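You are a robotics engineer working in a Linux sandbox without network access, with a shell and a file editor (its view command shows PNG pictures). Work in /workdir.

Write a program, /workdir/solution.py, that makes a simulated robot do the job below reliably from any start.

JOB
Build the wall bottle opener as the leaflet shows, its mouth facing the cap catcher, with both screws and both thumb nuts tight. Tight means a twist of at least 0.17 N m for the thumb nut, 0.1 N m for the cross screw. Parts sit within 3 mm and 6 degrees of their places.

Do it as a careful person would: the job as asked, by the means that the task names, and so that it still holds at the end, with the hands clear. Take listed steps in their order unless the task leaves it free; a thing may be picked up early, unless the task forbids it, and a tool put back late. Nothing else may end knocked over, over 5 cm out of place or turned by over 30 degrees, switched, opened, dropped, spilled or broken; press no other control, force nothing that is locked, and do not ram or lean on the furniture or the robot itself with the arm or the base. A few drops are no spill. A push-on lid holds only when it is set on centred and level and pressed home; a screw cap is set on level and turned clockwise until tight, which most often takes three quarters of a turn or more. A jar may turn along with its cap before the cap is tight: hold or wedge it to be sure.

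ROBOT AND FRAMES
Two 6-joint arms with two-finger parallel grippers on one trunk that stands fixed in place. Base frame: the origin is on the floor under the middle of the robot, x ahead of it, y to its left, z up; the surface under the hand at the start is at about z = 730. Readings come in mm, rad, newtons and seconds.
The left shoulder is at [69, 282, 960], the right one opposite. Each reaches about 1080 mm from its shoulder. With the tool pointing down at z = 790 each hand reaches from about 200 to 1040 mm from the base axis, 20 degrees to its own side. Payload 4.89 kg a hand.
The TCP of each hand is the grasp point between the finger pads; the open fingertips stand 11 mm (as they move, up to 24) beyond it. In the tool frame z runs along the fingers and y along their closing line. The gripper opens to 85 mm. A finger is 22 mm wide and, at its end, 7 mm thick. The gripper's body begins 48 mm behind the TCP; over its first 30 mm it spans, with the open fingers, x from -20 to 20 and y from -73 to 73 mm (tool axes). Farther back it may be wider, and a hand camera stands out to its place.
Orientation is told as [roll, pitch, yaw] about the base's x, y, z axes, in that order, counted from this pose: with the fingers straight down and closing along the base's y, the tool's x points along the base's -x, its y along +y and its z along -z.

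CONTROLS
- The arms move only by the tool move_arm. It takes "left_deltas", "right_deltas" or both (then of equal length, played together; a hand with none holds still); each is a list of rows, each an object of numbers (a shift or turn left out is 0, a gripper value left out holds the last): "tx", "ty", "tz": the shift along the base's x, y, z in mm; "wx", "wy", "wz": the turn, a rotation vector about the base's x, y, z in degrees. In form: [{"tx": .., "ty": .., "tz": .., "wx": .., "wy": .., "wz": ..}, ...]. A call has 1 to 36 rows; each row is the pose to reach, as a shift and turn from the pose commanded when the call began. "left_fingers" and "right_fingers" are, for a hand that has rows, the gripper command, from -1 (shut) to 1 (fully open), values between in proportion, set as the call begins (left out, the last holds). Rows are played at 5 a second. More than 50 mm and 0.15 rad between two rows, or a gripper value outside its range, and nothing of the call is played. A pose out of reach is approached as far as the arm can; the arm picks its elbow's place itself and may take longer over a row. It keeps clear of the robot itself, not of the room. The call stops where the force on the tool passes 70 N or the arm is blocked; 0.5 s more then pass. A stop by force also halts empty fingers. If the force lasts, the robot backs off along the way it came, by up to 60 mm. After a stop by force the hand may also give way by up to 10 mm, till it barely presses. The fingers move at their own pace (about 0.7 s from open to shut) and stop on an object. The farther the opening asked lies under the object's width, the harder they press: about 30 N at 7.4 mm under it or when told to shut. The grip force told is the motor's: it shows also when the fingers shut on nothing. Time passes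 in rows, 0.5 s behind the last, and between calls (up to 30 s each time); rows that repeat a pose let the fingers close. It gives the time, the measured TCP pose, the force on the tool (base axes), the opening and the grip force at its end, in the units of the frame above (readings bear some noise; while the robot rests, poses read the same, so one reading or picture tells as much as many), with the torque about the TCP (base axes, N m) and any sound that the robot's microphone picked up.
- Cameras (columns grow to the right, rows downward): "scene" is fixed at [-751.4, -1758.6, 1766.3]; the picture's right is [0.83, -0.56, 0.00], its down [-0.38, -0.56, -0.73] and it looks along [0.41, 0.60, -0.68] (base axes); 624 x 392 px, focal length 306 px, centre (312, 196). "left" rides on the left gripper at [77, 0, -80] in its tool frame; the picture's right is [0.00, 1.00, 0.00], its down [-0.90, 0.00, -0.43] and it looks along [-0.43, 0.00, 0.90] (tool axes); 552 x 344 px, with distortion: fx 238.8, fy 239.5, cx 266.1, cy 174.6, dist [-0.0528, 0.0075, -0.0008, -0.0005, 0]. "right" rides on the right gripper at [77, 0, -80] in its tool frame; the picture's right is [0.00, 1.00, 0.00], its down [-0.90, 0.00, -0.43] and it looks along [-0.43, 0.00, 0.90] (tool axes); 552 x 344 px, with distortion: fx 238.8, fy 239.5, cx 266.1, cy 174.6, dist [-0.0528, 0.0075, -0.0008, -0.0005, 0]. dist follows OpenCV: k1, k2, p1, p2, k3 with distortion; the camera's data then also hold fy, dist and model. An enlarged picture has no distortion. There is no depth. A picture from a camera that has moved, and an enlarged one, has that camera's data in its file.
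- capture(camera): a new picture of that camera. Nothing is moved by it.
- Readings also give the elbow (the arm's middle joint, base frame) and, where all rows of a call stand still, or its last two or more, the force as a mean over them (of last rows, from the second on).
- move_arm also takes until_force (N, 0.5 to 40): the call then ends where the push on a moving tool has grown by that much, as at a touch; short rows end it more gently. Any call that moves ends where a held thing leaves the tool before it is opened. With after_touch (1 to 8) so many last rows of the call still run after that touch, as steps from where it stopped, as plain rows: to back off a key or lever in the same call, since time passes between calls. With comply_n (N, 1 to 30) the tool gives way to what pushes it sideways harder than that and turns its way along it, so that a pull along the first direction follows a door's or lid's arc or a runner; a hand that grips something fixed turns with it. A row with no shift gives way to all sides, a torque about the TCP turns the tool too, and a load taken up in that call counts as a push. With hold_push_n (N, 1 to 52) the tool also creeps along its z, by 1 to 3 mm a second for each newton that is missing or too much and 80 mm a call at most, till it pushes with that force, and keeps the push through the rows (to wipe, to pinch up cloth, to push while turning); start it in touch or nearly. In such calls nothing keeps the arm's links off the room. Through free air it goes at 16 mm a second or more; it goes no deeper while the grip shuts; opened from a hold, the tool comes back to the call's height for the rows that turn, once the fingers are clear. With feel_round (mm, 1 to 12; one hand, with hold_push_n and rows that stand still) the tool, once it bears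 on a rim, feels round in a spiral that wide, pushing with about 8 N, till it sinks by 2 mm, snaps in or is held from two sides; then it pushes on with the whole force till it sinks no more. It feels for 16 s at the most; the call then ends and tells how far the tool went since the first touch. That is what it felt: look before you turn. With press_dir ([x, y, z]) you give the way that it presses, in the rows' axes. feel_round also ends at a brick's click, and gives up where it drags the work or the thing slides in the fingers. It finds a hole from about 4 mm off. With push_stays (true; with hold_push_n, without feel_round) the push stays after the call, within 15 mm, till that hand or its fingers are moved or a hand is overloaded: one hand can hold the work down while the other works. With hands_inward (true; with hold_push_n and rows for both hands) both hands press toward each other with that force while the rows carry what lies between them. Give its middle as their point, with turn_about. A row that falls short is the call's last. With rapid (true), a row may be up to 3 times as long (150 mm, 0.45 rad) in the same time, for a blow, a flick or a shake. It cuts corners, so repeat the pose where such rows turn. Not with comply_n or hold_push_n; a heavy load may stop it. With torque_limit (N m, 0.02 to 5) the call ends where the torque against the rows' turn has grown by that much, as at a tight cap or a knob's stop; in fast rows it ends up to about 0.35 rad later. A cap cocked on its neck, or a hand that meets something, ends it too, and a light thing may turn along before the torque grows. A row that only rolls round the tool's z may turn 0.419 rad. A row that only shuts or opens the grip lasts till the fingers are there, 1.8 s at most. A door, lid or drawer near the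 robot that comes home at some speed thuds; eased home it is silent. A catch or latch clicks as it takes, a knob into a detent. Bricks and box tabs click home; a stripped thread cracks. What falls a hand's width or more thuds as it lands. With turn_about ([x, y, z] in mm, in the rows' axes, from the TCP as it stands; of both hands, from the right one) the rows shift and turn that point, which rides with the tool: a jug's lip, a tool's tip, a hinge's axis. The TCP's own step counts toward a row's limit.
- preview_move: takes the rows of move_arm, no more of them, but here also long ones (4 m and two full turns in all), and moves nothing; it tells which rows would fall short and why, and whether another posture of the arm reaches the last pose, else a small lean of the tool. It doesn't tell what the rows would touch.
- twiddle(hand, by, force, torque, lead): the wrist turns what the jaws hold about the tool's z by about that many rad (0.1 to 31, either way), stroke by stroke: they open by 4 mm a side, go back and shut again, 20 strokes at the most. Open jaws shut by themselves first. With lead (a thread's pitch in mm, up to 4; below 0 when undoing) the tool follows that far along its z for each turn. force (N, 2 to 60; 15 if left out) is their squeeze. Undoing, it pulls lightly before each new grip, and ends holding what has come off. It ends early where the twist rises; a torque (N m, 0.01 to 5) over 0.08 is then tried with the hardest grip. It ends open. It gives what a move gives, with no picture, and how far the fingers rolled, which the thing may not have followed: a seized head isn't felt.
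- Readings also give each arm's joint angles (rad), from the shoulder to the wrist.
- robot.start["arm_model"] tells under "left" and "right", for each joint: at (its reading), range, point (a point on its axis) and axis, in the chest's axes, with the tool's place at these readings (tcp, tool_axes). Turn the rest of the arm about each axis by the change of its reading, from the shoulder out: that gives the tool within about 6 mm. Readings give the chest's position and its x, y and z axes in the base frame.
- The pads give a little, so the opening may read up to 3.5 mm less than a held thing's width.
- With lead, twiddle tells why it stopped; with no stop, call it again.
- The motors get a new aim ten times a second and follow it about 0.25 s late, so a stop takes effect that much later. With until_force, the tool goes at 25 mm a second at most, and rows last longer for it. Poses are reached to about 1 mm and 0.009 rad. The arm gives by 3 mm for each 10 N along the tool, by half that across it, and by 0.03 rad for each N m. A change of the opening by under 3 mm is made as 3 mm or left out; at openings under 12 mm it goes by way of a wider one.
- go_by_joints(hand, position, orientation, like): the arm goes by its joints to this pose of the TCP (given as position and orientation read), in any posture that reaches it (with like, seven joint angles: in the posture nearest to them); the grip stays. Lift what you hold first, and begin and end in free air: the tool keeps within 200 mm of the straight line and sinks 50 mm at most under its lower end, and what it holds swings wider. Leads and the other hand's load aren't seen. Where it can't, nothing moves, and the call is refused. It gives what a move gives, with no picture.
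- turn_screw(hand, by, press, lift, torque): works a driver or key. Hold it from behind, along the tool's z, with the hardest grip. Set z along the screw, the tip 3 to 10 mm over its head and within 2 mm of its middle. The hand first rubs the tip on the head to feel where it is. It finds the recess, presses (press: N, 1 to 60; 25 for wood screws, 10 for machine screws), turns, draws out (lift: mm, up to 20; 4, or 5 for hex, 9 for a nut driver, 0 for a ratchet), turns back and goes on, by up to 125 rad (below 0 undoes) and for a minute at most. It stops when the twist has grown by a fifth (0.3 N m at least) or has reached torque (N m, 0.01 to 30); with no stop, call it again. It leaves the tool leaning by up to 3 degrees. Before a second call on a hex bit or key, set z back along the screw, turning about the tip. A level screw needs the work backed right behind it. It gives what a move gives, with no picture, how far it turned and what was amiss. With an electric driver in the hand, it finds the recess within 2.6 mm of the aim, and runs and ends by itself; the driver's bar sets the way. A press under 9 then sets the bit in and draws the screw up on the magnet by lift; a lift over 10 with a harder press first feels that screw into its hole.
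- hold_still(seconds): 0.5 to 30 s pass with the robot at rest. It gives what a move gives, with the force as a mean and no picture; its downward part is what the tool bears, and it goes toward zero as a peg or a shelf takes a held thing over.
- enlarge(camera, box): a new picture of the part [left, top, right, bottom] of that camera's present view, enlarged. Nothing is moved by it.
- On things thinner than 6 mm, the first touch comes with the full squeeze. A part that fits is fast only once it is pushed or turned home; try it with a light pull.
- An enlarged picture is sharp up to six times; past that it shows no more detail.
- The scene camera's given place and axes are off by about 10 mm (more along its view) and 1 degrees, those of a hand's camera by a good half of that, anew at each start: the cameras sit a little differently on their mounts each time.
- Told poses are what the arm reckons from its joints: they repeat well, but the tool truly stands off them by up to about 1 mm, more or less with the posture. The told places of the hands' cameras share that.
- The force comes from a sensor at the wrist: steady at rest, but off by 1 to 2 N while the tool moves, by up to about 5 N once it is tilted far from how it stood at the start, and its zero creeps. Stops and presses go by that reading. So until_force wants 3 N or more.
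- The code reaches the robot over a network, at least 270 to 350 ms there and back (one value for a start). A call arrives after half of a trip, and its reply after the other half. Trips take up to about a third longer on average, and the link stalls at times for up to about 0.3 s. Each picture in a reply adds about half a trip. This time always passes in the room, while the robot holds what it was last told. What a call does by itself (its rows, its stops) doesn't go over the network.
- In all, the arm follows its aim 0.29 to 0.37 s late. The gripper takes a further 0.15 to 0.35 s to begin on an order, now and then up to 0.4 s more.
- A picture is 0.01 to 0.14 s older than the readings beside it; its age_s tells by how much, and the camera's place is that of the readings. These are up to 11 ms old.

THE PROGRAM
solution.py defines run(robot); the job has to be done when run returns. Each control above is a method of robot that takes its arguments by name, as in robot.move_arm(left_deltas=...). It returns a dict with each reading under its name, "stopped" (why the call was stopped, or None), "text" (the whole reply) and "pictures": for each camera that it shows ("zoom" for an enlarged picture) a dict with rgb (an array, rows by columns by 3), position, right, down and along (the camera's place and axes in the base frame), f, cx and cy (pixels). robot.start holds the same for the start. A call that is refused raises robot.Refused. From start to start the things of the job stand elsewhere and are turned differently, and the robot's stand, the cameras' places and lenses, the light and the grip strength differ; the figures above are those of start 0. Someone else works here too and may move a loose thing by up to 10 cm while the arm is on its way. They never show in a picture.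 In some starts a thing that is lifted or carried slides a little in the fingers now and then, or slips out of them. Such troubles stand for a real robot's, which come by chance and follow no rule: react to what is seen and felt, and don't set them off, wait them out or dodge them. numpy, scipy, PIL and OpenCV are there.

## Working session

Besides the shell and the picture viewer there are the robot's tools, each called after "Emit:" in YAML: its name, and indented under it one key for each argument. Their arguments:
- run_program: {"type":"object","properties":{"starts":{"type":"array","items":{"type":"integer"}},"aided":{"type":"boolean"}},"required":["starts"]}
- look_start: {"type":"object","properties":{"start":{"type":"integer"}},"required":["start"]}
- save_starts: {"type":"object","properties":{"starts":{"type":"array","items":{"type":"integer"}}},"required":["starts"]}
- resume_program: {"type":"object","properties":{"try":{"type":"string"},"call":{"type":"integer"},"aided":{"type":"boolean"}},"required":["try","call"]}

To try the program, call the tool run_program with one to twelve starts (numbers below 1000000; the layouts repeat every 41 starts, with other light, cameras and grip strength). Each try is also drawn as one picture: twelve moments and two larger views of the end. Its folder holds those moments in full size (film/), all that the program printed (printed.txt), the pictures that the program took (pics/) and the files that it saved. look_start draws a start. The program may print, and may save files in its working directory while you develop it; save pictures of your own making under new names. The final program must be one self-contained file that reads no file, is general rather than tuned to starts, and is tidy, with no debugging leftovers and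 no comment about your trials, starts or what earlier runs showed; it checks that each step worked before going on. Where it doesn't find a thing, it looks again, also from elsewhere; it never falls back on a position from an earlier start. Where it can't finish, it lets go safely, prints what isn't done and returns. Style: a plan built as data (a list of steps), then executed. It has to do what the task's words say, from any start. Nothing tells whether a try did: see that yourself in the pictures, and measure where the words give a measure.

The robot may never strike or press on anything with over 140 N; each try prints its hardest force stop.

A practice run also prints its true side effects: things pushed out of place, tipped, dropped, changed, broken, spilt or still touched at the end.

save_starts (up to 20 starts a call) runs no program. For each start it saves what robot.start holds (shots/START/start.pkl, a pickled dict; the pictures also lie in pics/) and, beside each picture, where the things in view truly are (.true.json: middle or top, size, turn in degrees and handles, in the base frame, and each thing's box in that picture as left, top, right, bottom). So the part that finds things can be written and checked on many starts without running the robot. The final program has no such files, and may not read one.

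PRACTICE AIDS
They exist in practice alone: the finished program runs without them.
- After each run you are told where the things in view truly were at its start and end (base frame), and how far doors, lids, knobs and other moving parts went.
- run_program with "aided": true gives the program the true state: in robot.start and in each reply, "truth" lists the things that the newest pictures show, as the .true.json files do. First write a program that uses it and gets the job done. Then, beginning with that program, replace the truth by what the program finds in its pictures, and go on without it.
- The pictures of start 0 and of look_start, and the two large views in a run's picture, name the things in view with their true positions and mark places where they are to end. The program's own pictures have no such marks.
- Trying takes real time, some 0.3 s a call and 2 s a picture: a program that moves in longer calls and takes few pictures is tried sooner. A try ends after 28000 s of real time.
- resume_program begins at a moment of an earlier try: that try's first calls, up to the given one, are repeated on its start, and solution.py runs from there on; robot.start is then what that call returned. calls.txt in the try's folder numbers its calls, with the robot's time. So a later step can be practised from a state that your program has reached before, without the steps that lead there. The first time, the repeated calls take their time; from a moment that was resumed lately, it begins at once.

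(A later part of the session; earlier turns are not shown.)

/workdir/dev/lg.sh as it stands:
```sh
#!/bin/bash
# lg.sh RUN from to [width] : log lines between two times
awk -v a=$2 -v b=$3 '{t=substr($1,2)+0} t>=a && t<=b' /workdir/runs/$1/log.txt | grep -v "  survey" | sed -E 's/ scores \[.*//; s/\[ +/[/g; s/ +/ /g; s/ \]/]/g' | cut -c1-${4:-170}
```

```bash
cd /workdir && dev/lg.sh 024_start94 1380 1970 260 | grep -v "STEP" | head -70
```

```text
[1381s v175] board backboard support 0.9 427 moved [0.06 -1.05 0.27] err [0.2 -1.4 0.2] yaw 1 tilt 0/0
[1381s v175] confirm slat support 0.93 356 off [-0.15 -0.53 -0.14] [-0.06 -0.5 -0.25] err [0.9 -0.3 0.] yaw 1 tilt 0/0
[1397s v177] recognised slat right support 0.87 fill 0.79 at [839. -210. 736.] err [0.5 -0.5 0.] yaw 0 tilt 0/0
[1397s v177] leg slat BLOCKED by thumb nut
[1408s v179] recognised thumb nut right support 0.81 fill 0.73 at [831. -233. 750.] err [0.6 -0.2 0.5] yaw -51 tilt 0/0
[1408s v179] leg thumb nut right grip 0 last lean 0
[1411s v180] last look thumb nut support 0.74 219 moved [-0.26 0.06 0.01] err [0.3 -0.1 0.5] yaw -52 tilt 0/0
[1419s v180] grasp thumb nut right opening 24.9 of 25 force [0.05 0.83 1.26]
[1420s v181] load thumb nut support 0.77 167 slid [-0.21 0.04 -0.02] [-0.18 0.06 0.] err [0.4 0.2 0.] yaw -51 tilt 0/1
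[1442s v183] recognised slat right support 0.86 fill 0.93 at [839. -210. 736.] err [0.5 -0.5 0.] yaw 0 tilt 0/0
[1442s v183] leg slat right grip 0 last lean 0
[1445s v184] last look slat support 0.87 163 moved [0.03 0.25 -0.16] err [0.6 -0.2 -0.2] yaw 0 tilt 0/0
[1454s v184] grasp slat right opening 33.9 of 34 force [0.66 0.95 0.91]
[1456s v185] load slat support 0.87 108 slid [-0.08 0.05 0.28] [-0.02 -0.12 0.04] err [0.4 -0.3 0.] yaw 0 tilt 0/0
[1459s v186] board backboard support 0.9 219 moved [-0.15 1.3 -0.09] err [0.1 -0.1 0.1] yaw 0 tilt 0/0
[1459s v187] load slat support 0.88 108 slid [-0.01 0.08 0.01] [-0. 0.18 -0.1] err [-0.4 0.5 -0.3] yaw 0 tilt 0/0
[1462s v188] board backboard support 0.95 224 moved [0.19 -0.03 -0.] err [0.3 -0.2 0.1] yaw 0 tilt 0/0
[1462s v189] load slat support 0.91 108 slid [-0.03 -0.02 0.04] [0.01 -0.01 0.05] err [-0.2 0.6 -0.2] yaw 0 tilt 0/0
[1467s v189] lower slat at [-0.05 0.16 -0.5] force [0.6 1.5 1.5]
[1486s v191] board backboard support 0.89 241 moved [0.02 -2.2 0.26] err [0.3 -2.4 0.3] yaw 1 tilt 0/0
[1486s v191] confirm slat support 0.9 351 off [-0. -0.33 -0.62] [-0.17 0.04 -0.14] err [-0.1 -0.3 -0.3] yaw 1 tilt 0/0
[1502s v193] recognised thumb nut right support 0.86 fill 0.62 at [540. -179. 738.] err [-0.2 0.5 0.5] yaw -53 tilt 0/0
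[1502s v193] leg thumb nut right grip 1 last lean 0
[1505s v194] last look thumb nut support 0.81 219 moved [0.03 -0.26 -0.] err [-0.2 0.3 0.5] yaw -66 tilt 0/0
[1514s v194] grasp thumb nut right opening 24.9 of 25 force [0.45 0.81 0.77]
[1516s v195] load thumb nut support 0.72 167 slid [-0.12 0.22 -0.01] [0.09 -0.05 -0.] err [0.1 0.1 0.5] yaw -66 tilt 0/1
[1520s v196] board backboard support 0.92 136 moved [-0.1 2.36 -0.34] err [0.2 0. -0.] yaw 0 tilt 0/0
[1520s v197] load thumb nut support 0.76 166 slid [-0.02 -0.02 0.06] [0.11 0.14 0.] err [-0.4 0.5 -0.6] yaw -81 tilt 0/1
[1522s v198] board backboard support 0.94 159 moved [-0.17 -0.08 -0.12] err [0. -0.1 -0.1] yaw 0 tilt 0/0
[1522s v199] load thumb nut support 0.85 166 slid [-0.06 -0.01 0.01] [0.08 -0.21 0.] err [-0.1 0.2 0.1] yaw -81 tilt 0/1
[1527s v199] nut at [0.11 0.42 5.26] held [-0.57 0.15 28.54] 0.41
[1594s v199] twiddle 37.2 None | fingers rolled: 18.326 strokes: 7
[1659s v199] twiddle 36.4 None | fingers rolled: 15.708 strokes: 6
[1681s v199] twiddle 36.4 'the twist at the wrist rose to the torque asked for' | fingers rolled: 0.157 strokes: 2
[1699s v201] board backboard support 0.9 123 moved [-0.32 -2.13 0.07] err [-0.3 -1.2 -0.1] yaw 1 tilt 0/0
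[1699s v201] confirm thumb nut support 0.62 428 off [0.55 -0.01 -0.54] [2.08 -5.2 -0.] err [1. 0.1 -0.1] yaw -85 tilt 6/0
[1716s v203] recognised thumb nut right support 0.86 fill 0.64 at [860. -341. 738.] err [0.2 0. 0.5] yaw 39 tilt 0/0
[1716s v203] leg thumb nut right grip 1 last lean 0
[1719s v204] last look thumb nut support 0.78 218 moved [-0.22 -0.25 0.01] err [0. -0.2 0.5] yaw 47 tilt 0/0
[1727s v204] grasp thumb nut right opening 24.4 of 25 force [0.75 0.71 1.54]
[1729s v205] load thumb nut support 0.72 159 slid [-0.06 0.14 0.02] [0.1 -0.06 -0.] err [-0.1 -0.1 0.3] yaw 47 tilt 0/0
[1732s v205] CALL right {} stopped in row 11 (right hand): the held thing left the tool; the commanded pose is now the measured one ['heard: thud'] at [745.7 -126.1 865.18]
[1734s v205] SETBACK Setback('the thumb nut slipped out of the fingers') lose:208 < play:201 < follow:215 < cross:1315 < travel:1282 < sight:1874 < aim_at:1885 < offer_nut:2150 < fit_nut:2176
[1750s v209] recognised thumb nut right support 0.69 fill 0.64 at [778. -185. 738.] err [0.1 -0.4 0.5] yaw 18 tilt 0/0
[1750s v209] leg thumb nut right grip 1 last lean 0
[1753s v210] last look thumb nut support 0.8 218 moved [-0.7 -0.08 -0.] err [-0.6 -0.4 0.5] yaw 34 tilt 0/0
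[1761s v210] grasp thumb nut right opening 24.4 of 25 force [0.4 0.87 1.17]
[1762s v211] load thumb nut support 0.74 157 slid [-0.42 0.02 -0.05] [-0.11 -0.01 0.] err [-0.3 -0.2 0.2] yaw 34 tilt 0/1
[1766s v212] board backboard support 0.84 53 moved [5.56 1.1 -0.03] err [5.3 -0.1 -0.1] yaw -0 tilt 0/0
[1766s v213] load thumb nut support 0.72 156 slid [-0.01 0.01 0.06] [-0.08 0.18 0.] err [-0.2 -0.3 0.1] yaw 19 tilt 0/1
[1769s v214] board backboard support 0.83 47 moved [16.22 -1.57 -0.03] err [21.5 -1.7 -0.1] yaw -0 tilt 0/0
[1769s v215] load thumb nut support 0.74 156 slid [-0.02 0. 0.02] [-0.04 -0.02 0.] err [-0.5 -0.4 0.1] yaw 19 tilt 0/1
[1774s v215] nut at [0.68 0.82 1.38] held [-0.21 0.06 28.81] 0.35
[1796s v215] twiddle 0.0 'the grip shut on nothing' | fingers rolled: 2.618 strokes: 2
[1814s v217] board backboard support 0.26 97 moved [-11.48 -0.71 -0.] err [10. -2.4 -0.1] yaw 2 tilt 0/0
[1814s v217] confirm thumb nut support 0.1 430 off [-16.9 1.64 16.45] [-0.76 -4.34 0.] err [56.9 -5.6 16.8] yaw -86 tilt 4/0
[1814s v217] SETBACK Setback('the thumb nut is not in its place') confirm:2003 < fit_nut:2187
[1826s v219] recognised thumb nut left support 0.08 fill -0.19 at [683. 2. 830.] err [56.6 -6. 16.8] yaw -85 tilt 4/0
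[1842s v223] recognised thumb nut left support 0.69 fill 0.79 at [626. 8. 813.] err [0.3 -0.3 0.4] yaw -80 tilt 0/0
[1842s v223] leg thumb nut left grip 1 last lean 0
[1846s v224] last look thumb nut support 0.75 208 moved [-0.02 -0.07 0.06] err [0.3 -0.3 0.4] yaw -80 tilt 0/0
[1854s v224] grasp thumb nut left opening 24.4 of 25 force [-0.12 0.04 0.65]
[1856s v224] CALL left {} stopped in row 3 (left hand): the held thing left the tool; the commanded pose is now the measured one [] at [626.08 7.8 859.82]
[1858s v224] SETBACK Setback('the thumb nut slipped out of the fingers') lose:208 < play:201 < follow:215 < move:225 < take:1568 < fetch:1676 < pick:1982 < fit_nut:2174
[1874s v228] recognised thumb nut left support 0.65 fill 0.79 at [628. 7. 813.] err [-0. -0.9 0.4] yaw -79 tilt 0/0
[1874s v228] leg thumb nut left grip 0 last lean 0
[1878s v229] last look thumb nut support 0.76 204 moved [0.17 0.3 0.04] err [0.1 -0.6 0.4] yaw -80 tilt 0/0
[1885s v229] grasp thumb nut left opening 24.4 of 25 force [0.02 0.18 0.84]
[1887s v230] load thumb nut support 0.83 159 slid [0.07 -0.28 0.14] [-0. -6.19 -0.] err [-0.6 -0.1 0.6] yaw -79 tilt 6/7
[1890s v231] board backboard support 0.12 33 moved [0.69 0.38 -0.] err [-64.8 -15.3 -22.1] yaw 21 tilt 0/9
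```

```bash
cd /workdir && cat dev/ov.py dev/common.py && python3 dev/ov.py 024_start55 3 1 190 192 193 194 195 196 024_start94:212 024_start94:214 024_start94:217
```

```text
"""ov.py RUN cols scale n n ... : pictures with the chosen fits drawn; a number with r is drawn raw"""
exec(open('/workdir/dev/common.py').read())
cols,scale=int(sys.argv[2]),float(sys.argv[3]); ims=[];labels=[];runs={}
for a in sys.argv[4:]:
    name,a=a.split(':') if ':' in a else (sys.argv[1],a)
    r=runs.setdefault(name,None) or Run(name); runs[name]=r
    n=int(a.rstrip('r')); v=r.view(n)
    fits=[] if a.endswith('r') else r.get('best',n) or r.get('best',n+1)[:1]
    ims.append(draw(v,[(KINDS[f['kind']].shape,f['pose']) for f in fits])); labels.append(f'{name} v{n} {v.hand.side}')
show(ims,cols,'a',labels,scale)
import pickle,glob,sys,os,time
from PIL import Image, ImageDraw
for _f in sorted(glob.glob('/workdir/src/*.py')): exec(compile(open(_f).read(),_f,'exec'))
np.set_printoptions(precision=2,suppress=True,linewidth=200)
def draw(view,items,scale=1):
    im=cv2.resize(view.rgb.astype(np.uint8),None,fx=scale,fy=scale,interpolation=cv2.INTER_CUBIC)
    for shape,T in items:
        p,_=shape.edges(apply(inv(T),view.eye)); p=apply(T,p); p=p[view.sees(p)]
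        for u in (view.project(p)+.5)*scale-.5: cv2.circle(im,tuple(np.round(u*16).astype(int)),12,(0,255,255),-1,cv2.LINE_AA,4)
    return im
def show(ims,cols,name='a',labels=None,scale=1):
    ims=[np.clip(i,0,255).astype(np.uint8) for i in ims]
    if scale!=1: ims=[cv2.resize(i,None,fx=scale,fy=scale,interpolation=cv2.INTER_AREA) for i in ims]
    h=max(i.shape[0] for i in ims); w=max(i.shape[1] for i in ims)
    out=Image.new('RGB',(w*cols,h*((len(ims)+cols-1)//cols)))
    for k,i in enumerate(ims):
        p=Image.fromarray(i).convert('RGB')
        if labels: ImageDraw.Draw(p).text((3,3),str(labels[k]),fill=(255,255,0))
        out.paste(p,(k%cols*w,k//cols*h))
    out.save(f'/workdir/pics/{name}.png')
def data9():
    return {int(r.split('start')[1]):pickle.load(open(r+'/data.pkl','rb')) for r in glob.glob('/workdir/runs/009*')}
class FakeHand:
    def __init__(s,T,opening,lens,colour=None,side=None): s.pose,s.opening,s.lens_error,s.table_colour,s.offset,s.side=T,opening,lens,colour,np.zeros(3),side
def loadview(run,n):
    d=pickle.load(open(sorted(glob.glob('/workdir/runs/'+run))[-1]+f'/v{n:03d}.pkl','rb'))
    p=dict(d['pic']); p['rgb']=cv2.imdecode(p['rgb'],1)
    return View(p,FakeHand(d['pose'],d['opening'],d['lens'],d.get('colour'),d['side'])),d
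def views9(d,k):
    LENS=pickle.load(open('/workdir/dev/lens9.pkl','rb'))
    vs=[(s['tag'],View(s['pic'],FakeHand(s['pose'],s['opening'],LENS[k][s['side']],None,s['side']))) for s in d['shots'] if s['tag']!='fing']
    for side in ('left','right'):
        c=np.median(np.concatenate([v.colours[::4,::4].reshape(-1,3) for g,v in vs if g=='survey' and v.hand.side==side]),0)
        for g,v in vs:
            if v.hand.side==side: v.hand.table_colour=c
    return vs
class Run:
    """A try's saved data."""
    def __init__(s,run):
        s.dir=sorted(glob.glob('/workdir/runs/'+run))[-1]; s.rows=[]
        with open(s.dir+'/data.pkl','rb') as f:
            while True:
                try: s.rows.append(pickle.load(f))
                except Exception: break
        s.files=sorted(glob.glob(s.dir+'/pics/*_zoom.png'),key=lambda p:int(os.path.basename(p).split('_')[0]))
        s.meta={r['n']:r for r in s.rows if r['what']=='view'}
    def view(s,n):
        d=s.meta[n]; p=dict(d['pic']); p['rgb']=cv2.imread(s.files[n-1])[...,::-1]
        colour=next((r['colour'] for r in s.meta.values() if r['side']==d['side'] and r['colour'] is not None),None)
        h=FakeHand(d['pose'],d['opening'],d['lens'],colour,d['side']); h.offset=d['offset']
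        return View(p,h)
    def get(s,what,n): return [r for r in s.rows if r['what']==what and r['n']==n]
    def things(s,n):
        r=[r for r in s.rows if r['what']=='state' and r['n']<=n][-1]
        return [Thing(KINDS[k],T,place,lost=lost) for k,T,place,lost in r['things']],r
KINDS={k.name:k for k in list(globals().values()) if isinstance(k,Kind)}
```

View /workdir/pics/a.png

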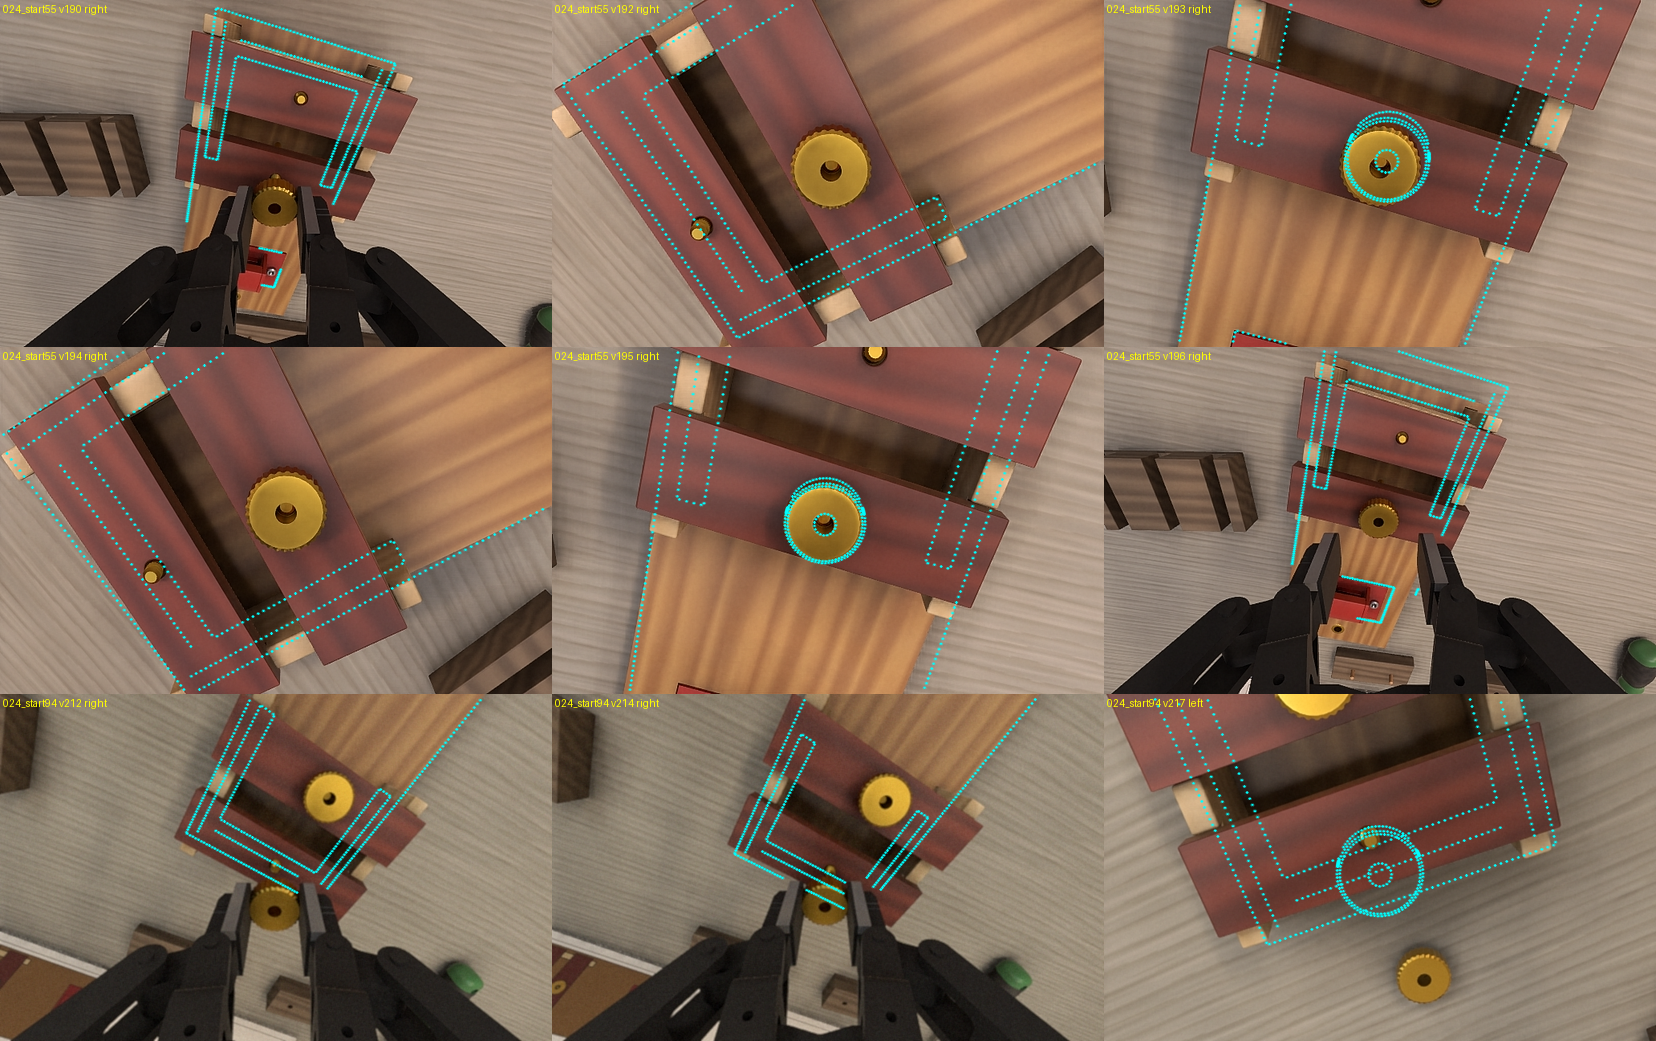

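```bash
cd /workdir && cat src/c_view.py
```

```text
# ---------------------------------------------------------------------------------------------------------------------
# Pictures, and fitting known shapes to them
# ---------------------------------------------------------------------------------------------------------------------


def block(x, y, z):
    """A box as its low and its high corner, from its three ranges."""
    return np.array([sorted(x), sorted(y), sorted(z)], float).T


def corners_of(box):
    return np.array(list(itertools.product(*box.T)))


def hidden(points, eye, boxes):
    """Which points lie behind or in one of the boxes, seen from the eye."""
    out = np.zeros(len(points), bool)
    ray = points - eye
    ray = np.where(np.abs(ray) < 1e-9, 1e-9, ray)
    for low, high in boxes:
        a, b = (low - eye) / ray, (high - eye) / ray
        enter, leave = np.minimum(a, b).max(1), np.maximum(a, b).min(1)
        out |= (enter < leave) & (enter < 1) & (leave > 0)
    return out


def sample(image, uv, border=cv2.BORDER_CONSTANT):
    return cv2.remap(image, uv.astype(np.float32), None, cv2.INTER_LINEAR, borderMode=border)


def finger_boxes(opening, margin=0.0):
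    """The fingers and their links, in the tool frame."""
    tip, m = fingertip(opening), margin
    boxes = [block((-20 - m, 20 + m), (-45 - m, 45 + m), (-80, -48 + m))]
    for s in (-1, 1):
        inner = opening / 2 - m
        boxes += [block((-11 - m, 11 + m), (s * inner, s * (opening / 2 + 7.5 + m)), (tip - 38, tip + m)),
                  block((-8 - m, 8 + m), (s * inner, s * (opening / 2 + 14 + m)), (tip - 38, tip - 6 + m)),
                  block((-14 - m, 14 + m), (s * inner, s * (opening / 2 + 27 + m)), (-70, tip - 39 + m)),
                  block((-20 - m, 20 + m), (s * 0.3 * inner, s * (62 + 0.12 * opening + m)), (-80, tip - 56 + m))]
    return boxes


# Colours are logarithms: red over green, green over blue and brightness, counted from the table's colour. Each material
# has a mean, a spread and the correlations between the three.
MATERIALS = {
    "table": ((0, 0, -0.04), (0.014, 0.017, 0.12), (0.5, -0.3, -0.3)),
    "paper": ((-0.01, -0.03, 0.2), (0.017, 0.018, 0.08), (0.5, -0.1, -0.1)),
    "black": ((0.01, -0.03, -0.83), (0.016, 0.018, 0.14), (0.3, 0, 0)),
    "green": ((-0.38, 0.29, -0.43), (0.045, 0.052, 0.15), (-0.8, 0.5, -0.5)),
    "oak": ((0.23, 0.27, -0.24), (0.03, 0.051, 0.13), (0.5, -0.6, -0.2)),
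    "maple": ((0.12, 0.19, -0.11), (0.044, 0.056, 0.29), (0.9, -0.8, -0.8)),
    "walnut": ((0.12, 0.11, -0.63), (0.024, 0.033, 0.23), (0.7, -0.2, -0.1)),
    "redwood": ((0.46, 0.04, -0.73), (0.054, 0.031, 0.14), (0.7, -0.3, -0.3)),
    "red": ((0.9, 0.02, -0.67), (0.144, 0.05, 0.29), (0.8, -0.8, -0.8)),
    "brass": ((0.2, 0.88, -0.52), (0.042, 0.097, 0.27), (0.7, -0.8, -0.6)),
}


def likelihood(colours, material):
    mean, spread, (ab, al, bl) = MATERIALS[material]
    whiten = np.linalg.cholesky(np.linalg.inv(np.outer(spread, spread) * [[1, ab, al], [ab, 1, bl], [al, bl, 1]])).T
    z = cv2.transform(colours, np.column_stack([whiten, -whiten @ mean]))
    return np.float32(np.linalg.det(whiten)) * cv2.pow(1 + cv2.transform(z * z, np.full((1, 3), 0.25)), -3.5)


class View:
    """An undistorted picture from a hand's camera, with the camera's place and what stands in front of it."""

    def __init__(self, picture, hand):
        self.hand, self.rgb = hand, picture["rgb"].astype(np.float32)
        self.f, self.middle = picture["f"], vec(picture["cx"], picture["cy"])
        axes = Rotation.from_matrix(np.column_stack([picture["right"], picture["down"], picture["along"]])).as_matrix()
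        self.reading = pose(hand.pose[:3, 3] + hand.offset, axes @ CAMERA_MOUNT[:3, :3].T)
        self.finger_boxes, self.screens = finger_boxes(hand.opening, 1.0), []
        self.tone = cv2.GaussianBlur(self.rgb + 25, (0, 0), 0.8)
        self.mount()

    def mount(self):
        """Places the camera by what is known of its hand."""
        self.tool = shifted(self.reading, -self.hand.offset)
        self.frame = self.tool @ CAMERA_MOUNT @ self.hand.lens_error

    @cached_property
    def colours(self):
        logs = np.log(cv2.GaussianBlur(self.rgb, (0, 0), 0.7) + 8)
        return cv2.transform(logs, np.array([[1, -1, 0], [0, 1, -1], [1 / 3] * 3]))

    @cached_property
    def likelihoods(self):
        return sum(likelihood(self.colours - self.hand.table_colour, material) for material in MATERIALS)

    def share(self, material, covered):
        """How likely each pixel is to show a material. Steel has no colour of its own: where known things cover the table
        it is what is grey, and elsewhere what is grey, stands out from its surroundings and glitters."""
        colours = self.colours - self.hand.table_colour
        if material != "steel":
            return likelihood(colours, material) / self.likelihoods
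        size, tint = colours.shape[1::-1], np.hypot(colours[..., 0] + 0.015, colours[..., 1] + 0.035)
        scale = self.scale(self.at_height(vec(*size) / 2, TABLE))
        grey = np.exp(-(tint / 0.13) ** 4)
        levels = np.clip(np.where(grey[..., None] > 0.5, colours, (0, 0, -0.2)) * 80 + 128, 0, 255).astype(np.uint8)
        small = cv2.resize(levels, None, None, 0.5 / scale, 0.5 / scale, cv2.INTER_AREA)
        surroundings = (cv2.resize(cv2.medianBlur(small, 13), size).astype(np.float32) - 128) / 80
        contrast = np.minimum(np.linalg.norm((colours - surroundings) * np.float32([10, 10, 3]), axis=-1), 1.5) * grey
        dy, dx = np.array(np.gradient(colours[..., 2])) * scale * cv2.erode(grey, np.ones((3, 3)))
        xx, xy, yy = (cv2.GaussianBlur(product, (0, 0), 3 * scale) for product in (dx * dx, dx * dy, dy * dy))
        glitter = np.clip((xx + yy - np.hypot(xx - yy, 2 * xy)) / 0.05 ** 2, 0, 1)
        if scale > 3:
            light = cv2.GaussianBlur(colours[..., 2], (0, 0), 0.6)
            grain = cv2.GaussianBlur((light - cv2.GaussianBlur(light, (0, 0), 0.45 * scale)) ** 2, (0, 0), 0.45 * scale)
            contrast = grey * grain ** 2 / (grain ** 2 + max(0.02 ** 2, 6 * np.median(grain)) ** 2)
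        on_things = np.exp(-(tint / np.maximum(0.55 * cv2.GaussianBlur(tint, (0, 0), 8 * scale), 0.05)) ** 4)
        return np.minimum(cv2.GaussianBlur(np.maximum(contrast * glitter, covered * on_things), (0, 0), 0.6 * scale), 1)

    def outline(self, screens, margin=0.0):
        """The pixels that show boxes, each given with its pose."""
        mask = np.zeros(self.rgb.shape[:2], np.uint8)
        for T, box in screens:
            corners = apply(T, corners_of(box + [[-margin], [margin]]))
            if self.scale(corners).max() > 0:
                cv2.fillConvexPoly(mask, cv2.convexHull(np.clip(self.project(corners), -9999, 9999).round().astype(np.int32)), 1)
        return mask > 0

    @property
    def eye(self):
        return self.frame[:3, 3]

    def project(self, points):
        p = apply(inv(self.frame), points)
        return self.f * p[..., :2] / np.maximum(p[..., 2:], 1) + self.middle - 0.5

    def rays(self, pixels):
        xy = (np.asarray(pixels, float) + 0.5 - self.middle) / self.f
        return np.concatenate([xy, np.ones_like(xy[..., :1])], -1) @ self.frame[:3, :3].T

    def at_height(self, pixels, z):
        ray = self.rays(pixels)
        return self.eye + ray * (z - self.eye[2]) / ray[..., 2:]

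    def scale(self, point):
        """Pixels for each mm at a point."""
        return self.f / apply(inv(self.frame), point)[..., 2]

    def sees(self, points, border=3):
        uv = self.project(points)
        seen = np.all((uv > border) & (uv < vec(*self.rgb.shape[1::-1]) - 1 - border), axis=1)
        for T, boxes in [(self.tool, self.finger_boxes)] + self.screens:
            seen &= ~hidden(apply(inv(T), points), apply(inv(T), self.eye), boxes)
        return seen

    def steps(self, uv, normal, reach):
        """How strongly the colour changes along each normal, for offsets within the reach."""
        offsets = np.arange(-np.ceil(reach) - 1, np.ceil(reach) + 1.1, 0.5)
        line = uv[:, None] + normal[:, None] * offsets[None, :, None]
        tangent = normal[:, None, ::-1] * vec(1, -1)
        tones = sum(sample(self.tone, line + k * tangent, cv2.BORDER_REPLICATE) for k in (-1.5, 0, 1.5)) / 3
        change = (tones[:, 2:] - tones[:, :-2]) / ndimage.uniform_filter1d(tones, 25, axis=1, mode="nearest")[:, 1:-1]
        grey = change.mean(2, keepdims=True)
        return offsets[1:-1], np.sqrt(grey[..., 0] ** 2 + 6 * ((change - grey) ** 2).mean(2))


class Shape:
    """The edges of a rigid thing, in its own frame, and the boxes that hide them."""

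    def __init__(self, bevel=0.0):
        self.bevel = bevel
        self.rows = np.zeros((0, 4, 3))
        self.boxes = []

    def line(self, a, b, face_a=Z, face_b=Z, spacing=2.5, inset=1.0):
        a, b = vec(*a), vec(*b)
        length = np.linalg.norm(b - a)
        at = np.linspace(inset, length - inset, max(2, int(length / spacing)))
        self.rows = np.r_[self.rows, [[a + s * unit(b - a), unit(b - a), face_a, face_b] for s in at]]

    def ring(self, centre, radius, count=20, face=Z):
        spokes = [along(a) for a in np.arange(count) * 360 / count]
        self.rows = np.r_[self.rows, [[centre + radius * s, np.cross(Z, s), face, face] for s in spokes]]

    def rim(self, x, y, z):
        corners = [(x[0], y[0], z), (x[1], y[0], z), (x[1], y[1], z), (x[0], y[1], z)]
        for a, b in zip(corners, corners[1:] + corners[:1]):
            self.line(a, b)

    def solid(self, x, y, z, foot=True):
        """The twelve edges of a box, or the eight above its foot."""
        box = block(x, y, z)
        self.boxes.append(box + [[0.2], [-0.2]])
        for axis, i, j in itertools.product(range(3), (0, 1), (0, 1)):
            u, v = (axis + 1) % 3, (axis + 2) % 3
            a, b = box.copy()
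            a[u] = b[u] = box[i, u]
            a[v] = b[v] = box[j, v]
            if foot or b[2] > box[0, 2]:
                self.line(a, b, np.eye(3)[u] * (2 * i - 1), np.eye(3)[v] * (2 * j - 1))

    def edges(self, eye):
        """The points and directions of the edges that show from an eye."""
        points, tangents, face_a, face_b = self.rows.transpose(1, 0, 2)
        a, b = dot(unit(eye - points), face_a), dot(unit(eye - points), face_b)
        shows = (np.maximum(a, b) > 0.05) & ~hidden(points, eye, self.boxes)
        share = np.where(np.minimum(a, b) > 0, 0.5, (a > b) == (a + b > 0))[:, None]
        cut = self.bevel * (dot(face_a, face_b) < 0.5)[:, None] * (share * face_a + (1 - share) * face_b)
        return (points - cut)[shows], tangents[shows]


class Round:
    """The edges of a turned thing, from its outline: (radius, height) from the foot up. Rings are further circles, as
    (radius, height, the way their face looks)."""

    def __init__(self, outline, rings=(), spacing=1.0):
        self.outline, self.spacing = np.array(outline, float), spacing
        slope = unit(np.diff(self.outline, axis=0))
        self.normals = slope[:, ::-1] * vec(1, -1)
        circles = [(*self.outline[i + 1], self.normals[i], self.normals[i + 1])
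                   for i in range(len(slope) - 1) if slope[i] @ slope[i + 1] < 0.85]
        circles += [(r, z, vec(*face), vec(*face)) for r, z, face in rings]
        self.rows = np.array([[r * s + z * Z, np.cross(Z, s), a[0] * s + a[1] * Z, b[0] * s + b[1] * Z]
                              for r, z, a, b in circles
                              for s in map(along, np.linspace(0, 360, max(10, int(6 * r / spacing)), endpoint=False))])

    def edges(self, eye):
        points, tangents, face_a, face_b = self.rows.transpose(1, 0, 2)
        sight = unit(eye - points)
        shows = np.maximum(dot(sight, face_a), dot(sight, face_b)) > 0.05
        points, tangents = [points[shows]], [tangents[shows]]
        for a, b, (out, up) in zip(self.outline, self.outline[1:], self.normals):
            length = np.linalg.norm(b - a)
            cosine = (a[0] * out - (eye[2] - a[1]) * up) / max(out * np.hypot(*eye[:2]), 1e-9)
            if abs(cosine) < 1 and length > 1.5 * self.spacing:
                for sign in (-1, 1):
                    spoke = along(heading_of(eye) + sign * np.degrees(np.arccos(cosine)))
                    ends = np.array([r * spoke + z * Z for r, z in (a, b)])
                    count = int(length / self.spacing * 1.5)
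                    points.append(ends[0] + np.outer((np.arange(count) + 0.5) / count, ends[1] - ends[0]))
                    tangents.append(np.tile(unit(ends[1] - ends[0]), (count, 1)))
        points, tangents = np.concatenate(points), np.concatenate(tangents)
        path = points[:, None] + unit(eye - points)[:, None] * (self.spacing * np.arange(1, 25))[:, None]
        radius = np.interp(path[..., 2], *self.outline.T[::-1], left=0, right=0)
        shows = ~np.any(np.hypot(path[..., 0], path[..., 1]) < radius - 0.3, axis=1)
        return points[shows], tangents[shows]


def nudge(T, delta):
    return T @ pose(delta[:3], turn(delta[3:]))


def match_edges(view, shape, T, reach):
    """Finds the picture's edge across each edge point of the shape, within so many mm."""
    points, tangents = shape.edges(apply(inv(T), view.eye))
    seen = view.sees(apply(T, points))
    points, tangents = points[seen], tangents[seen]
    if len(points) == 0:
        return points, np.zeros((0, 2)), np.zeros(0), np.zeros(0)
    uv = view.project(apply(T, points))
    normal = unit(view.project(apply(T, points + 0.2 * tangents)) - uv)[:, ::-1] * vec(1, -1)
    reach = max(reach * view.scale(apply(T, points.mean(0))), 2.0)
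    offsets, step = view.steps(uv, normal, reach)
    peaks = (step[:, 1:-1] >= step[:, :-2]) & (step[:, 1:-1] > step[:, 2:])
    worth = np.sqrt(step[:, 1:-1]) * peaks * np.exp(-(offsets[1:-1] / reach) ** 2)
    best, row = worth.argmax(1) + 1, np.arange(len(uv))
    before, peak, after = step[row, best - 1], step[row, best], step[row, best + 1]
    offset = offsets[best] + 0.25 * (after - before) / np.maximum(2 * peak - before - after, 1e-6)
    weight = np.clip((peak - 0.012) / 0.05, 0, 1) * peaks[row, best - 1]
    return points, normal, (uv * normal).sum(1) + offset * (weight > 0), weight


@dataclass
class Fit:
    pose: np.ndarray
    support: float
    count: int


FLAT, LEVEL, FREE = (50, 50, 0, 0, 0, 50), (50, 50, 50, 0, 0, 50), (50,) * 6


def fit(views, shape, start, slack=FLAT, reaches=(5, 3, 2, 1, 0.7), about=None, lens_slack=(0,) * 6):
    """Moves a shape till its edges lie on the pictures' edges. Slack is the likely error of the start along and about
    the axes of a frame, the shape's own if none is given; with lens_slack the camera's place on its hand is found too."""
    about = start if about is None else about
    inner = inv(about) @ start
    sigma = vec(*slack, *lens_slack)
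    free = np.flatnonzero(sigma)
    frames = [view.frame for view in views]
    delta = np.zeros(12)

    def placed(d):
        return nudge(about, d[:6]) @ inner

    def misses(d, matches):
        out, T = [], placed(d)
        for view, frame, (points, normal, target, _) in zip(views, frames, matches):
            view.frame = nudge(frame, d[6:]) if any(lens_slack) else frame
            out.append((view.project(apply(T, points)) * normal).sum(1) - target)
        return np.concatenate(out)

    for reach in reaches:
        matches = [match_edges(view, shape, placed(delta), reach) for view in views]
        weight = np.concatenate([m[3] for m in matches])
        if len(weight) < 8:
            return Fit(start, 0.0, 0)
        pixel = np.concatenate([np.full(len(m[3]), view.scale(start[:3, 3])) for view, m in zip(views, matches)])
        slope = np.column_stack([misses(delta + 0.01 * np.eye(12)[i], matches) for i in free])
        miss = misses(delta, matches)
        slope = (slope - miss[:, None]) / 0.01
        change = np.zeros(len(free))
        for width in (1.0, 0.6, 0.4, 0.3, 0.3):
            trust = weight / (1 + ((miss + slope @ change) / np.maximum(width * reach * pixel, 0.5)) ** 2) ** 2
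            trust /= np.maximum(pixel / 3, 1) ** 2
            normal_matrix = slope.T @ (slope * trust[:, None]) + np.diag(sigma[free] ** -2.0)
            change = -np.linalg.solve(normal_matrix, slope.T @ (trust * miss) + delta[free] / sigma[free] ** 2)
        delta[free] += change
        miss = misses(delta, matches)
    agrees = np.abs(miss) < np.maximum(0.5 * reaches[-1] * pixel, 0.9)
    return Fit(placed(delta), float(np.mean(agrees * np.minimum(2 * weight, 1))), len(miss))
```

```bash
cd /workdir && for s in 50 66 73 94 75 110; do echo "== $s"; grep -E "lower slat|confirm slat|SETBACK.*slat|load slat" runs/024_start$s/log.txt | sed -E 's/\[ +/[/g; s/ +/ /g; s/ \]/]/g' | cut -c1-150 | awk '/load slat/{l=$0; next} {if(l!="")print l; l=""; print}' | head -${N:-14}; done
```

```text
== 50
[1064s v139] load slat support 0.92 126 slid [0.03 0.01 0.] [0.01 -0.04 -0.03] err [-0.1 0.4 -0.5] yaw -0 tilt 0/0
[1071s v139] lower slat at [-0. -1.08 5.85] force [1. 0.3 0.8]
[1079s v139] lower slat at [-0.02 -0.21 -0.23] force [1.2 0.6 0.7]
[1098s v141] confirm slat support 0.96 335 off [0.52 -0.53 -6.85] [0.03 -0.6 0.62] err [-0.1 -0.6 -6.8] yaw 0 tilt 1/0
[1098s v141] SETBACK Setback('the slat is not in its place') confirm:2003 < leave:2011 < lay_slat:2034
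[1132s v147] load slat support 0.63 116 slid [0.06 -0.2 0.3] [-0.06 0.43 0.37] err [-0.1 -3. 1.6] yaw 0 tilt 1/1
[1137s v147] lower slat at [-0.26 0.02 19.62] force [0.3 0.7 0.3]
[1146s v147] lower slat at [-0.21 -0.02 8.03] force [1.1 1.7 0.2]
[1154s v147] lower slat at [-0.19 0.03 6.77] force [0.9 0.6 -0.9]
[1163s v147] lower slat at [-0.38 0.3 4.61] force [0.2 0.2 0.5]
[1166s v149] load slat support 0.88 117 slid [-1.65 0.09 0.7] [-0.02 1.91 -0.21] err [0.6 -1.2 1.1] yaw -0 tilt 2/2
[1173s v149] lower slat at [-1.5 -0.71 11.79] force [0.5 1.5 0.1]
[1180s v149] lower slat at [-1.81 0.28 11.71] force [0.5 1.2 0.6]
[1188s v149] lower slat at [-1.1 0.4 11.88] force [0.9 1.4 1.]
== 66
[1279s v155] load slat support 0.9 109 slid [0.09 -0.02 -0.02] [-0.03 -0.01 0.] err [0.4 -0.3 0.6] yaw -0 tilt 0/0
[1284s v155] lower slat at [-0.01 0.29 5.76] force [-0.7 -0.7 -0.4]
[1292s v155] lower slat at [-0.26 -0.01 3.47] force [-0.1 -0.7 1.7]
[1299s v155] lower slat at [-0.12 0.35 0.2] force [-1.3 0. 1.3]
[1310s v157] confirm slat support 0.31 343 off [3.14 -0.93 0.31] [-2.31 -0.07 0.04] err [3.2 -1.2 -1.5] yaw -0 tilt 2/0
[1310s v157] SETBACK Setback('the slat is not in its place') confirm:2003 < leave:2011 < lay_slat:2034
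[1326s v160] SETBACK Setback('the slat is not where it was seen') take:1553 < fetch:1676 < pick:1982 < lay_slat:2031
[1360s v166] load slat support 0.02 116 slid [-0.01 0.02 0.01] [-0. -0.03 0.01] err [-0.2 -0.8 -29.1] yaw -1 tilt 0/1
[1366s v166] lower slat at [1.5 -0.55 -2.55] force [0.2 0.3 0.2]
[1385s v168] confirm slat support 0.41 346 off [-2.27 -0.13 0.77] [0.96 -1.24 -0.17] err [2.8 0.8 -15.7] yaw -0 tilt 2/56
[1385s v168] SETBACK Setback('the slat is not in its place') confirm:2003 < leave:2011 < lay_slat:2034
[1396s v170] SETBACK Setback('there is no way to take the slat') shove:1647 < fetch:1674 < pick:1982 < lay_slat:2031
[1409s v172] SETBACK Setback('there is no way to take the slat') shove:1647 < fetch:1674 < pick:1982 < lay_slat:2031
[1422s v174] SETBACK Setback('there is no way to take the slat') shove:1647 < fetch:1674 < pick:1982 < lay_slat:2031
== 73
[1484s v182] load slat support 1.0 81 slid [-0.02 0.02 0.] [-0.01 -0.02 -0.02] err [0.3 -0.1 -0.] yaw 0 tilt 0/0
[1490s v182] lower slat at [-0.08 0.12 1.52] force [-0.1 0.4 1.1]
[1501s v184] confirm slat support 0.88 370 off [-0.42 0.01 3.07] [0.84 -4.56 0.09] err [-0.3 -0.7 0.2] yaw 0 tilt 5/5
[1501s v184] SETBACK Setback('the slat is not in its place') confirm:2003 < leave:2011 < lay_slat:2034
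[1536s v190] load slat support 0.87 107 slid [-0.14 0.01 0.12] [0.02 0.01 -0.01] err [-0.2 -0.6 -0.7] yaw 0 tilt 0/1
[1541s v190] lower slat at [-0.42 -0.14 2.34] force [0.2 1. 0.3]
[1549s v190] lower slat at [-0.7 -0.06 0.64] force [0.4 1.2 0.]
[1568s v192] confirm slat support 0.94 362 off [-0.11 -0.48 0.1] [-0.13 -0.21 -0.1] err [0.2 -0.4 0.3] yaw 0 tilt 0/0
[1597s v195] SETBACK Setback('the slat slipped out of the fingers') lose:208 < play:201 < follow:215 < move:225 < take:1568 < fetch:1676 < pick:1982 <
[1646s v205] load slat support 1.0 113 slid [-0.1 0.02 -0.01] [-0.02 0.17 -0.02] err [1. -0.2 -0.4] yaw 0 tilt 0/0
[1650s v205] lower slat at [0.25 0.23 17.17] force [0.1 0.6 1.1]
[1659s v205] lower slat at [-0.07 0.13 5.27] force [-0.2 -0.3 1.6]
[1667s v205] lower slat at [0.01 0.43 -1.03] force [-0.9 0.5 1.5]
[1679s v207] confirm slat support 0.96 359 off [-0.21 0.37 -0.3] [-0.1 -0.49 -0.28] err [0.1 -0.4 0.2] yaw 0 tilt 1/0
== 94
[1095s v146] load slat support 1.0 96 slid [0.01 0.02 -0.02] [-0.02 -0.14 -0.04] err [0.7 -0.2 -0.1] yaw 1 tilt 0/1
[1100s v146] lower slat at [0.53 -0.39 6.74] force [-0.8 -0.3 0.]
[1108s v146] lower slat at [0.52 -0.13 5.35] force [-0.5 -0.4 0.4]
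[1115s v146] lower slat at [0.42 -0.21 0.59] force [-0.8 0.1 0.4]
[1127s v148] confirm slat support 0.54 280 off [-0.33 -2.08 -10.48] [-1.38 -7.84 0.31] err [0. -1.5 -11.2] yaw 1 tilt 8/0
[1127s v148] SETBACK Setback('the slat is not in its place') confirm:2003 < leave:2011 < lay_slat:2034
[1162s v154] load slat support 0.64 107 slid [0.45 -0.14 -4.29] [0.03 -3.11 0.2] err [0. -2.6 0.6] yaw 1 tilt 3/9
[1168s v154] lower slat at [0.41 0.11 12.62] force [2.9 0.6 0.6]
[1176s v154] lower slat at [0.25 -0.07 12.62] force [1.1 0.3 2.4]
[1184s v154] lower slat at [0.23 0.03 12.7] force [0.4 0. 2.3]
[1192s v154] lower slat at [-0.39 0.34 12.88] force [-0.2 0.2 2.6]
[1194s v156] load slat support 0.32 73 slid [-0.04 0.34 0.] [0.04 0.27 0.14] err [-0.7 -2.2 -6.7] yaw 0 tilt 0/27
[1199s v156] SETBACK Setback('the right hand fell short by 5 mm (None)') follow:221 < move:225 < settle:229 < aim_at:1886 < lower:1957 < lay_slat:2033
[1294s v163] SETBACK Setback('the slat slipped out of the fingers') lose:208 < play:201 < follow:215 < move:225 < take:1568 < fetch:1676 < pick:1982 <
== 75
[1284s v159] load slat support 0.98 121 slid [-0.07 0.02 0.03] [-0.04 -0.19 0.02] err [-0.4 -0.6 -0.3] yaw 0 tilt 0/0
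[1292s v159] lower slat at [-0.3 0.69 -0.34] force [0. -0.1 0.6]
[1310s v161] confirm slat support 0.93 256 off [-0.31 1.03 -1.79] [1.78 -0.02 -0.29] err [-0.6 0.2 -1.4] yaw 0 tilt 2/0
[1348s v169] load slat support 0.87 119 slid [-0.02 0.01 0.11] [0.02 -0.33 0.01] err [-0.4 -0.8 -0.] yaw 0 tilt 0/4
[1354s v169] lower slat at [0.2 0.32 19.77] force [-0.6 -0.5 0.5]
[1361s v169] lower slat at [0.45 -0.78 19.86] force [0. -0.8 1.1]
[1369s v169] lower slat at [0.28 -0.45 19.77] force [-0.2 -0.5 0.9]
[1377s v169] lower slat at [0.35 -0.22 19.86] force [-0.1 -0.5 1.1]
[1435s v182] SETBACK Setback('the backboard is not to be found') inspect:1449 < sight:1876 < aim_at:1885 < lower:1957 < lay_slat:2033
[1491s v186] load slat support 0.67 117 slid [0.72 -0.08 0.24] [0.05 -0.08 0.75] err [-0.2 -0.7 0.6] yaw -1 tilt 0/0
[1532s v195] SETBACK Setback('the backboard is not to be found') inspect:1449 < sight:1876 < aim_at:1885 < lower:1957 < lay_slat:2033
[1587s v199] load slat support 0.99 121 slid [0.11 0.03 0.07] [-0.06 0.22 -0.15] err [0. -0.1 -0.3] yaw 0 tilt 0/0
[1625s v208] SETBACK Setback('the backboard is not to be found') inspect:1449 < sight:1876 < aim_at:1885 < lower:1957 < lay_slat:2033
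[1680s v212] load slat support 1.0 121 slid [0.15 0.04 0.06] [-0.05 0.31 -0.13] err [-0.4 0.2 -0.4] yaw 0 tilt 0/0
== 110
[1561s v195] load slat support 0.57 69 slid [-0.1 0.01 0.03] [0.04 -0.17 -0.07] err [-0.1 -4.9 -14.7] yaw 0 tilt 4/6
[1566s v195] lower slat at [0.46 2.71 5.14] force [-0.9 -3.4 -0.4]
[1573s v195] lower slat at [-0.03 1.92 5.01] force [-1.6 -3. 0.5]
[1581s v195] lower slat at [0.19 1.63 5.01] force [-0.6 -2.8 0.5]
[1589s v195] lower slat at [0.46 2. 4.97] force [-0.9 -2.9 0.1]
[1592s v197] load slat support 0.59 69 slid [-0.12 0.02 0.02] [0.02 -0.09 -0.04] err [0.7 -4.9 -16.1] yaw 0 tilt 4/6
[1597s v197] lower slat at [0.38 1.71 5.06] force [-2.1 -3.3 0.2]
[1605s v197] lower slat at [0.26 1.76 5.01] force [-1.4 -2.8 0.2]
[1613s v197] lower slat at [0.23 1.73 5.04] force [-1.3 -2.7 0.1]
[1620s v197] lower slat at [0.5 1.67 5.08] force [-1.6 -3.5 -0.2]
[1624s v199] load slat support 0.56 69 slid [-0.02 0.03 0.04] [0.02 0.09 -0.04] err [-0.2 -5.2 -15.3] yaw 0 tilt 4/6
[1628s v199] lower slat at [-0.28 2.73 5.29] force [-0.7 -3.1 -0.1]
[1636s v199] lower slat at [-0.33 2.49 5.21] force [-1.6 -3.4 0.4]
[1644s v199] lower slat at [0.21 2.17 4.97] force [-1.1 -3. 0.2]
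```

```bash
cd /workdir && dev/lg.sh 024_start75 1310 1400 200 | head -20; python3 dev/ov.py 024_start66 3 1 156 157 024_start50:141 024_start75:168 024_start75:170 024_start110:195 024_start94:148 024_start73:184 024_start94:154
```

```text
[1310s v161] board backboard support 0.81 613 moved [0.52 0.26 0.31] err [-0.6 0.5 0.5] yaw 0 tilt 0/0
[1310s v161] confirm slat support 0.93 256 off [-0.31 1.03 -1.79] [1.78 -0.02 -0.29] err [-0.6 0.2 -1.4] yaw 0 tilt 2/0
[1310s v161] STEP lay the second slat over its stud cpu 88
[1327s v163] recognised slat right support 1.0 fill 0.95 at [867. -131. 736.] err [-0.2 -0.2 0.5] yaw 0 tilt 4/0
[1327s v163] leg slat right grip 0 last lean 4
[1331s v164] last look slat support 0.93 163 moved [0.03 -0.09 -0.06] err [-0.2 -0.3 0.4] yaw 0 tilt 4/0
[1340s v164] grasp slat right opening 34.1 of 34 force [-0.36 -0.27 -0.09]
[1341s v165] load slat support 0.94 121 slid [-0.29 -0.05 0.14] [-0.05 0.09 -0.28] err [0.2 -0.4 0.6] yaw -0 tilt 4/0
[1345s v166] board backboard support 0.64 250 moved [-0.94 2.02 0.09] err [-1.5 2.6 0.6] yaw 0 tilt 0/0
[1345s v167] load slat support 0.86 119 slid [0.07 -0.07 0.28] [0.05 -0.34 0.22] err [0.2 -1.1 -0.] yaw 0 tilt 0/3
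[1348s v168] board backboard support 0.66 221 moved [-3.72 22.47 -1.81] err [-5.2 25. -1.3] yaw 1 tilt 0/0
[1348s v169] load slat support 0.87 119 slid [-0.02 0.01 0.11] [0.02 -0.33 0.01] err [-0.4 -0.8 -0.] yaw 0 tilt 0/4
[1354s v169] lower slat at [0.2 0.32 19.77] force [-0.6 -0.5 0.5]
[1361s v169] lower slat at [0.45 -0.78 19.86] force [0. -0.8 1.1]
[1369s v169] lower slat at [0.28 -0.45 19.77] force [-0.2 -0.5 0.9]
[1377s v169] lower slat at [0.35 -0.22 19.86] force [-0.1 -0.5 1.1]
[1380s v170] board backboard support 0.33 366 moved [-12.47 1.82 -7.52] err [-17.7 26.9 -8.8] yaw 1 tilt 0/0
[1396s v172] recognised backboard left support 0.28 fill -0.2 at [721. 112. 770.] err [-3.1 26.3 -1.3] yaw -179 tilt 0/0
```

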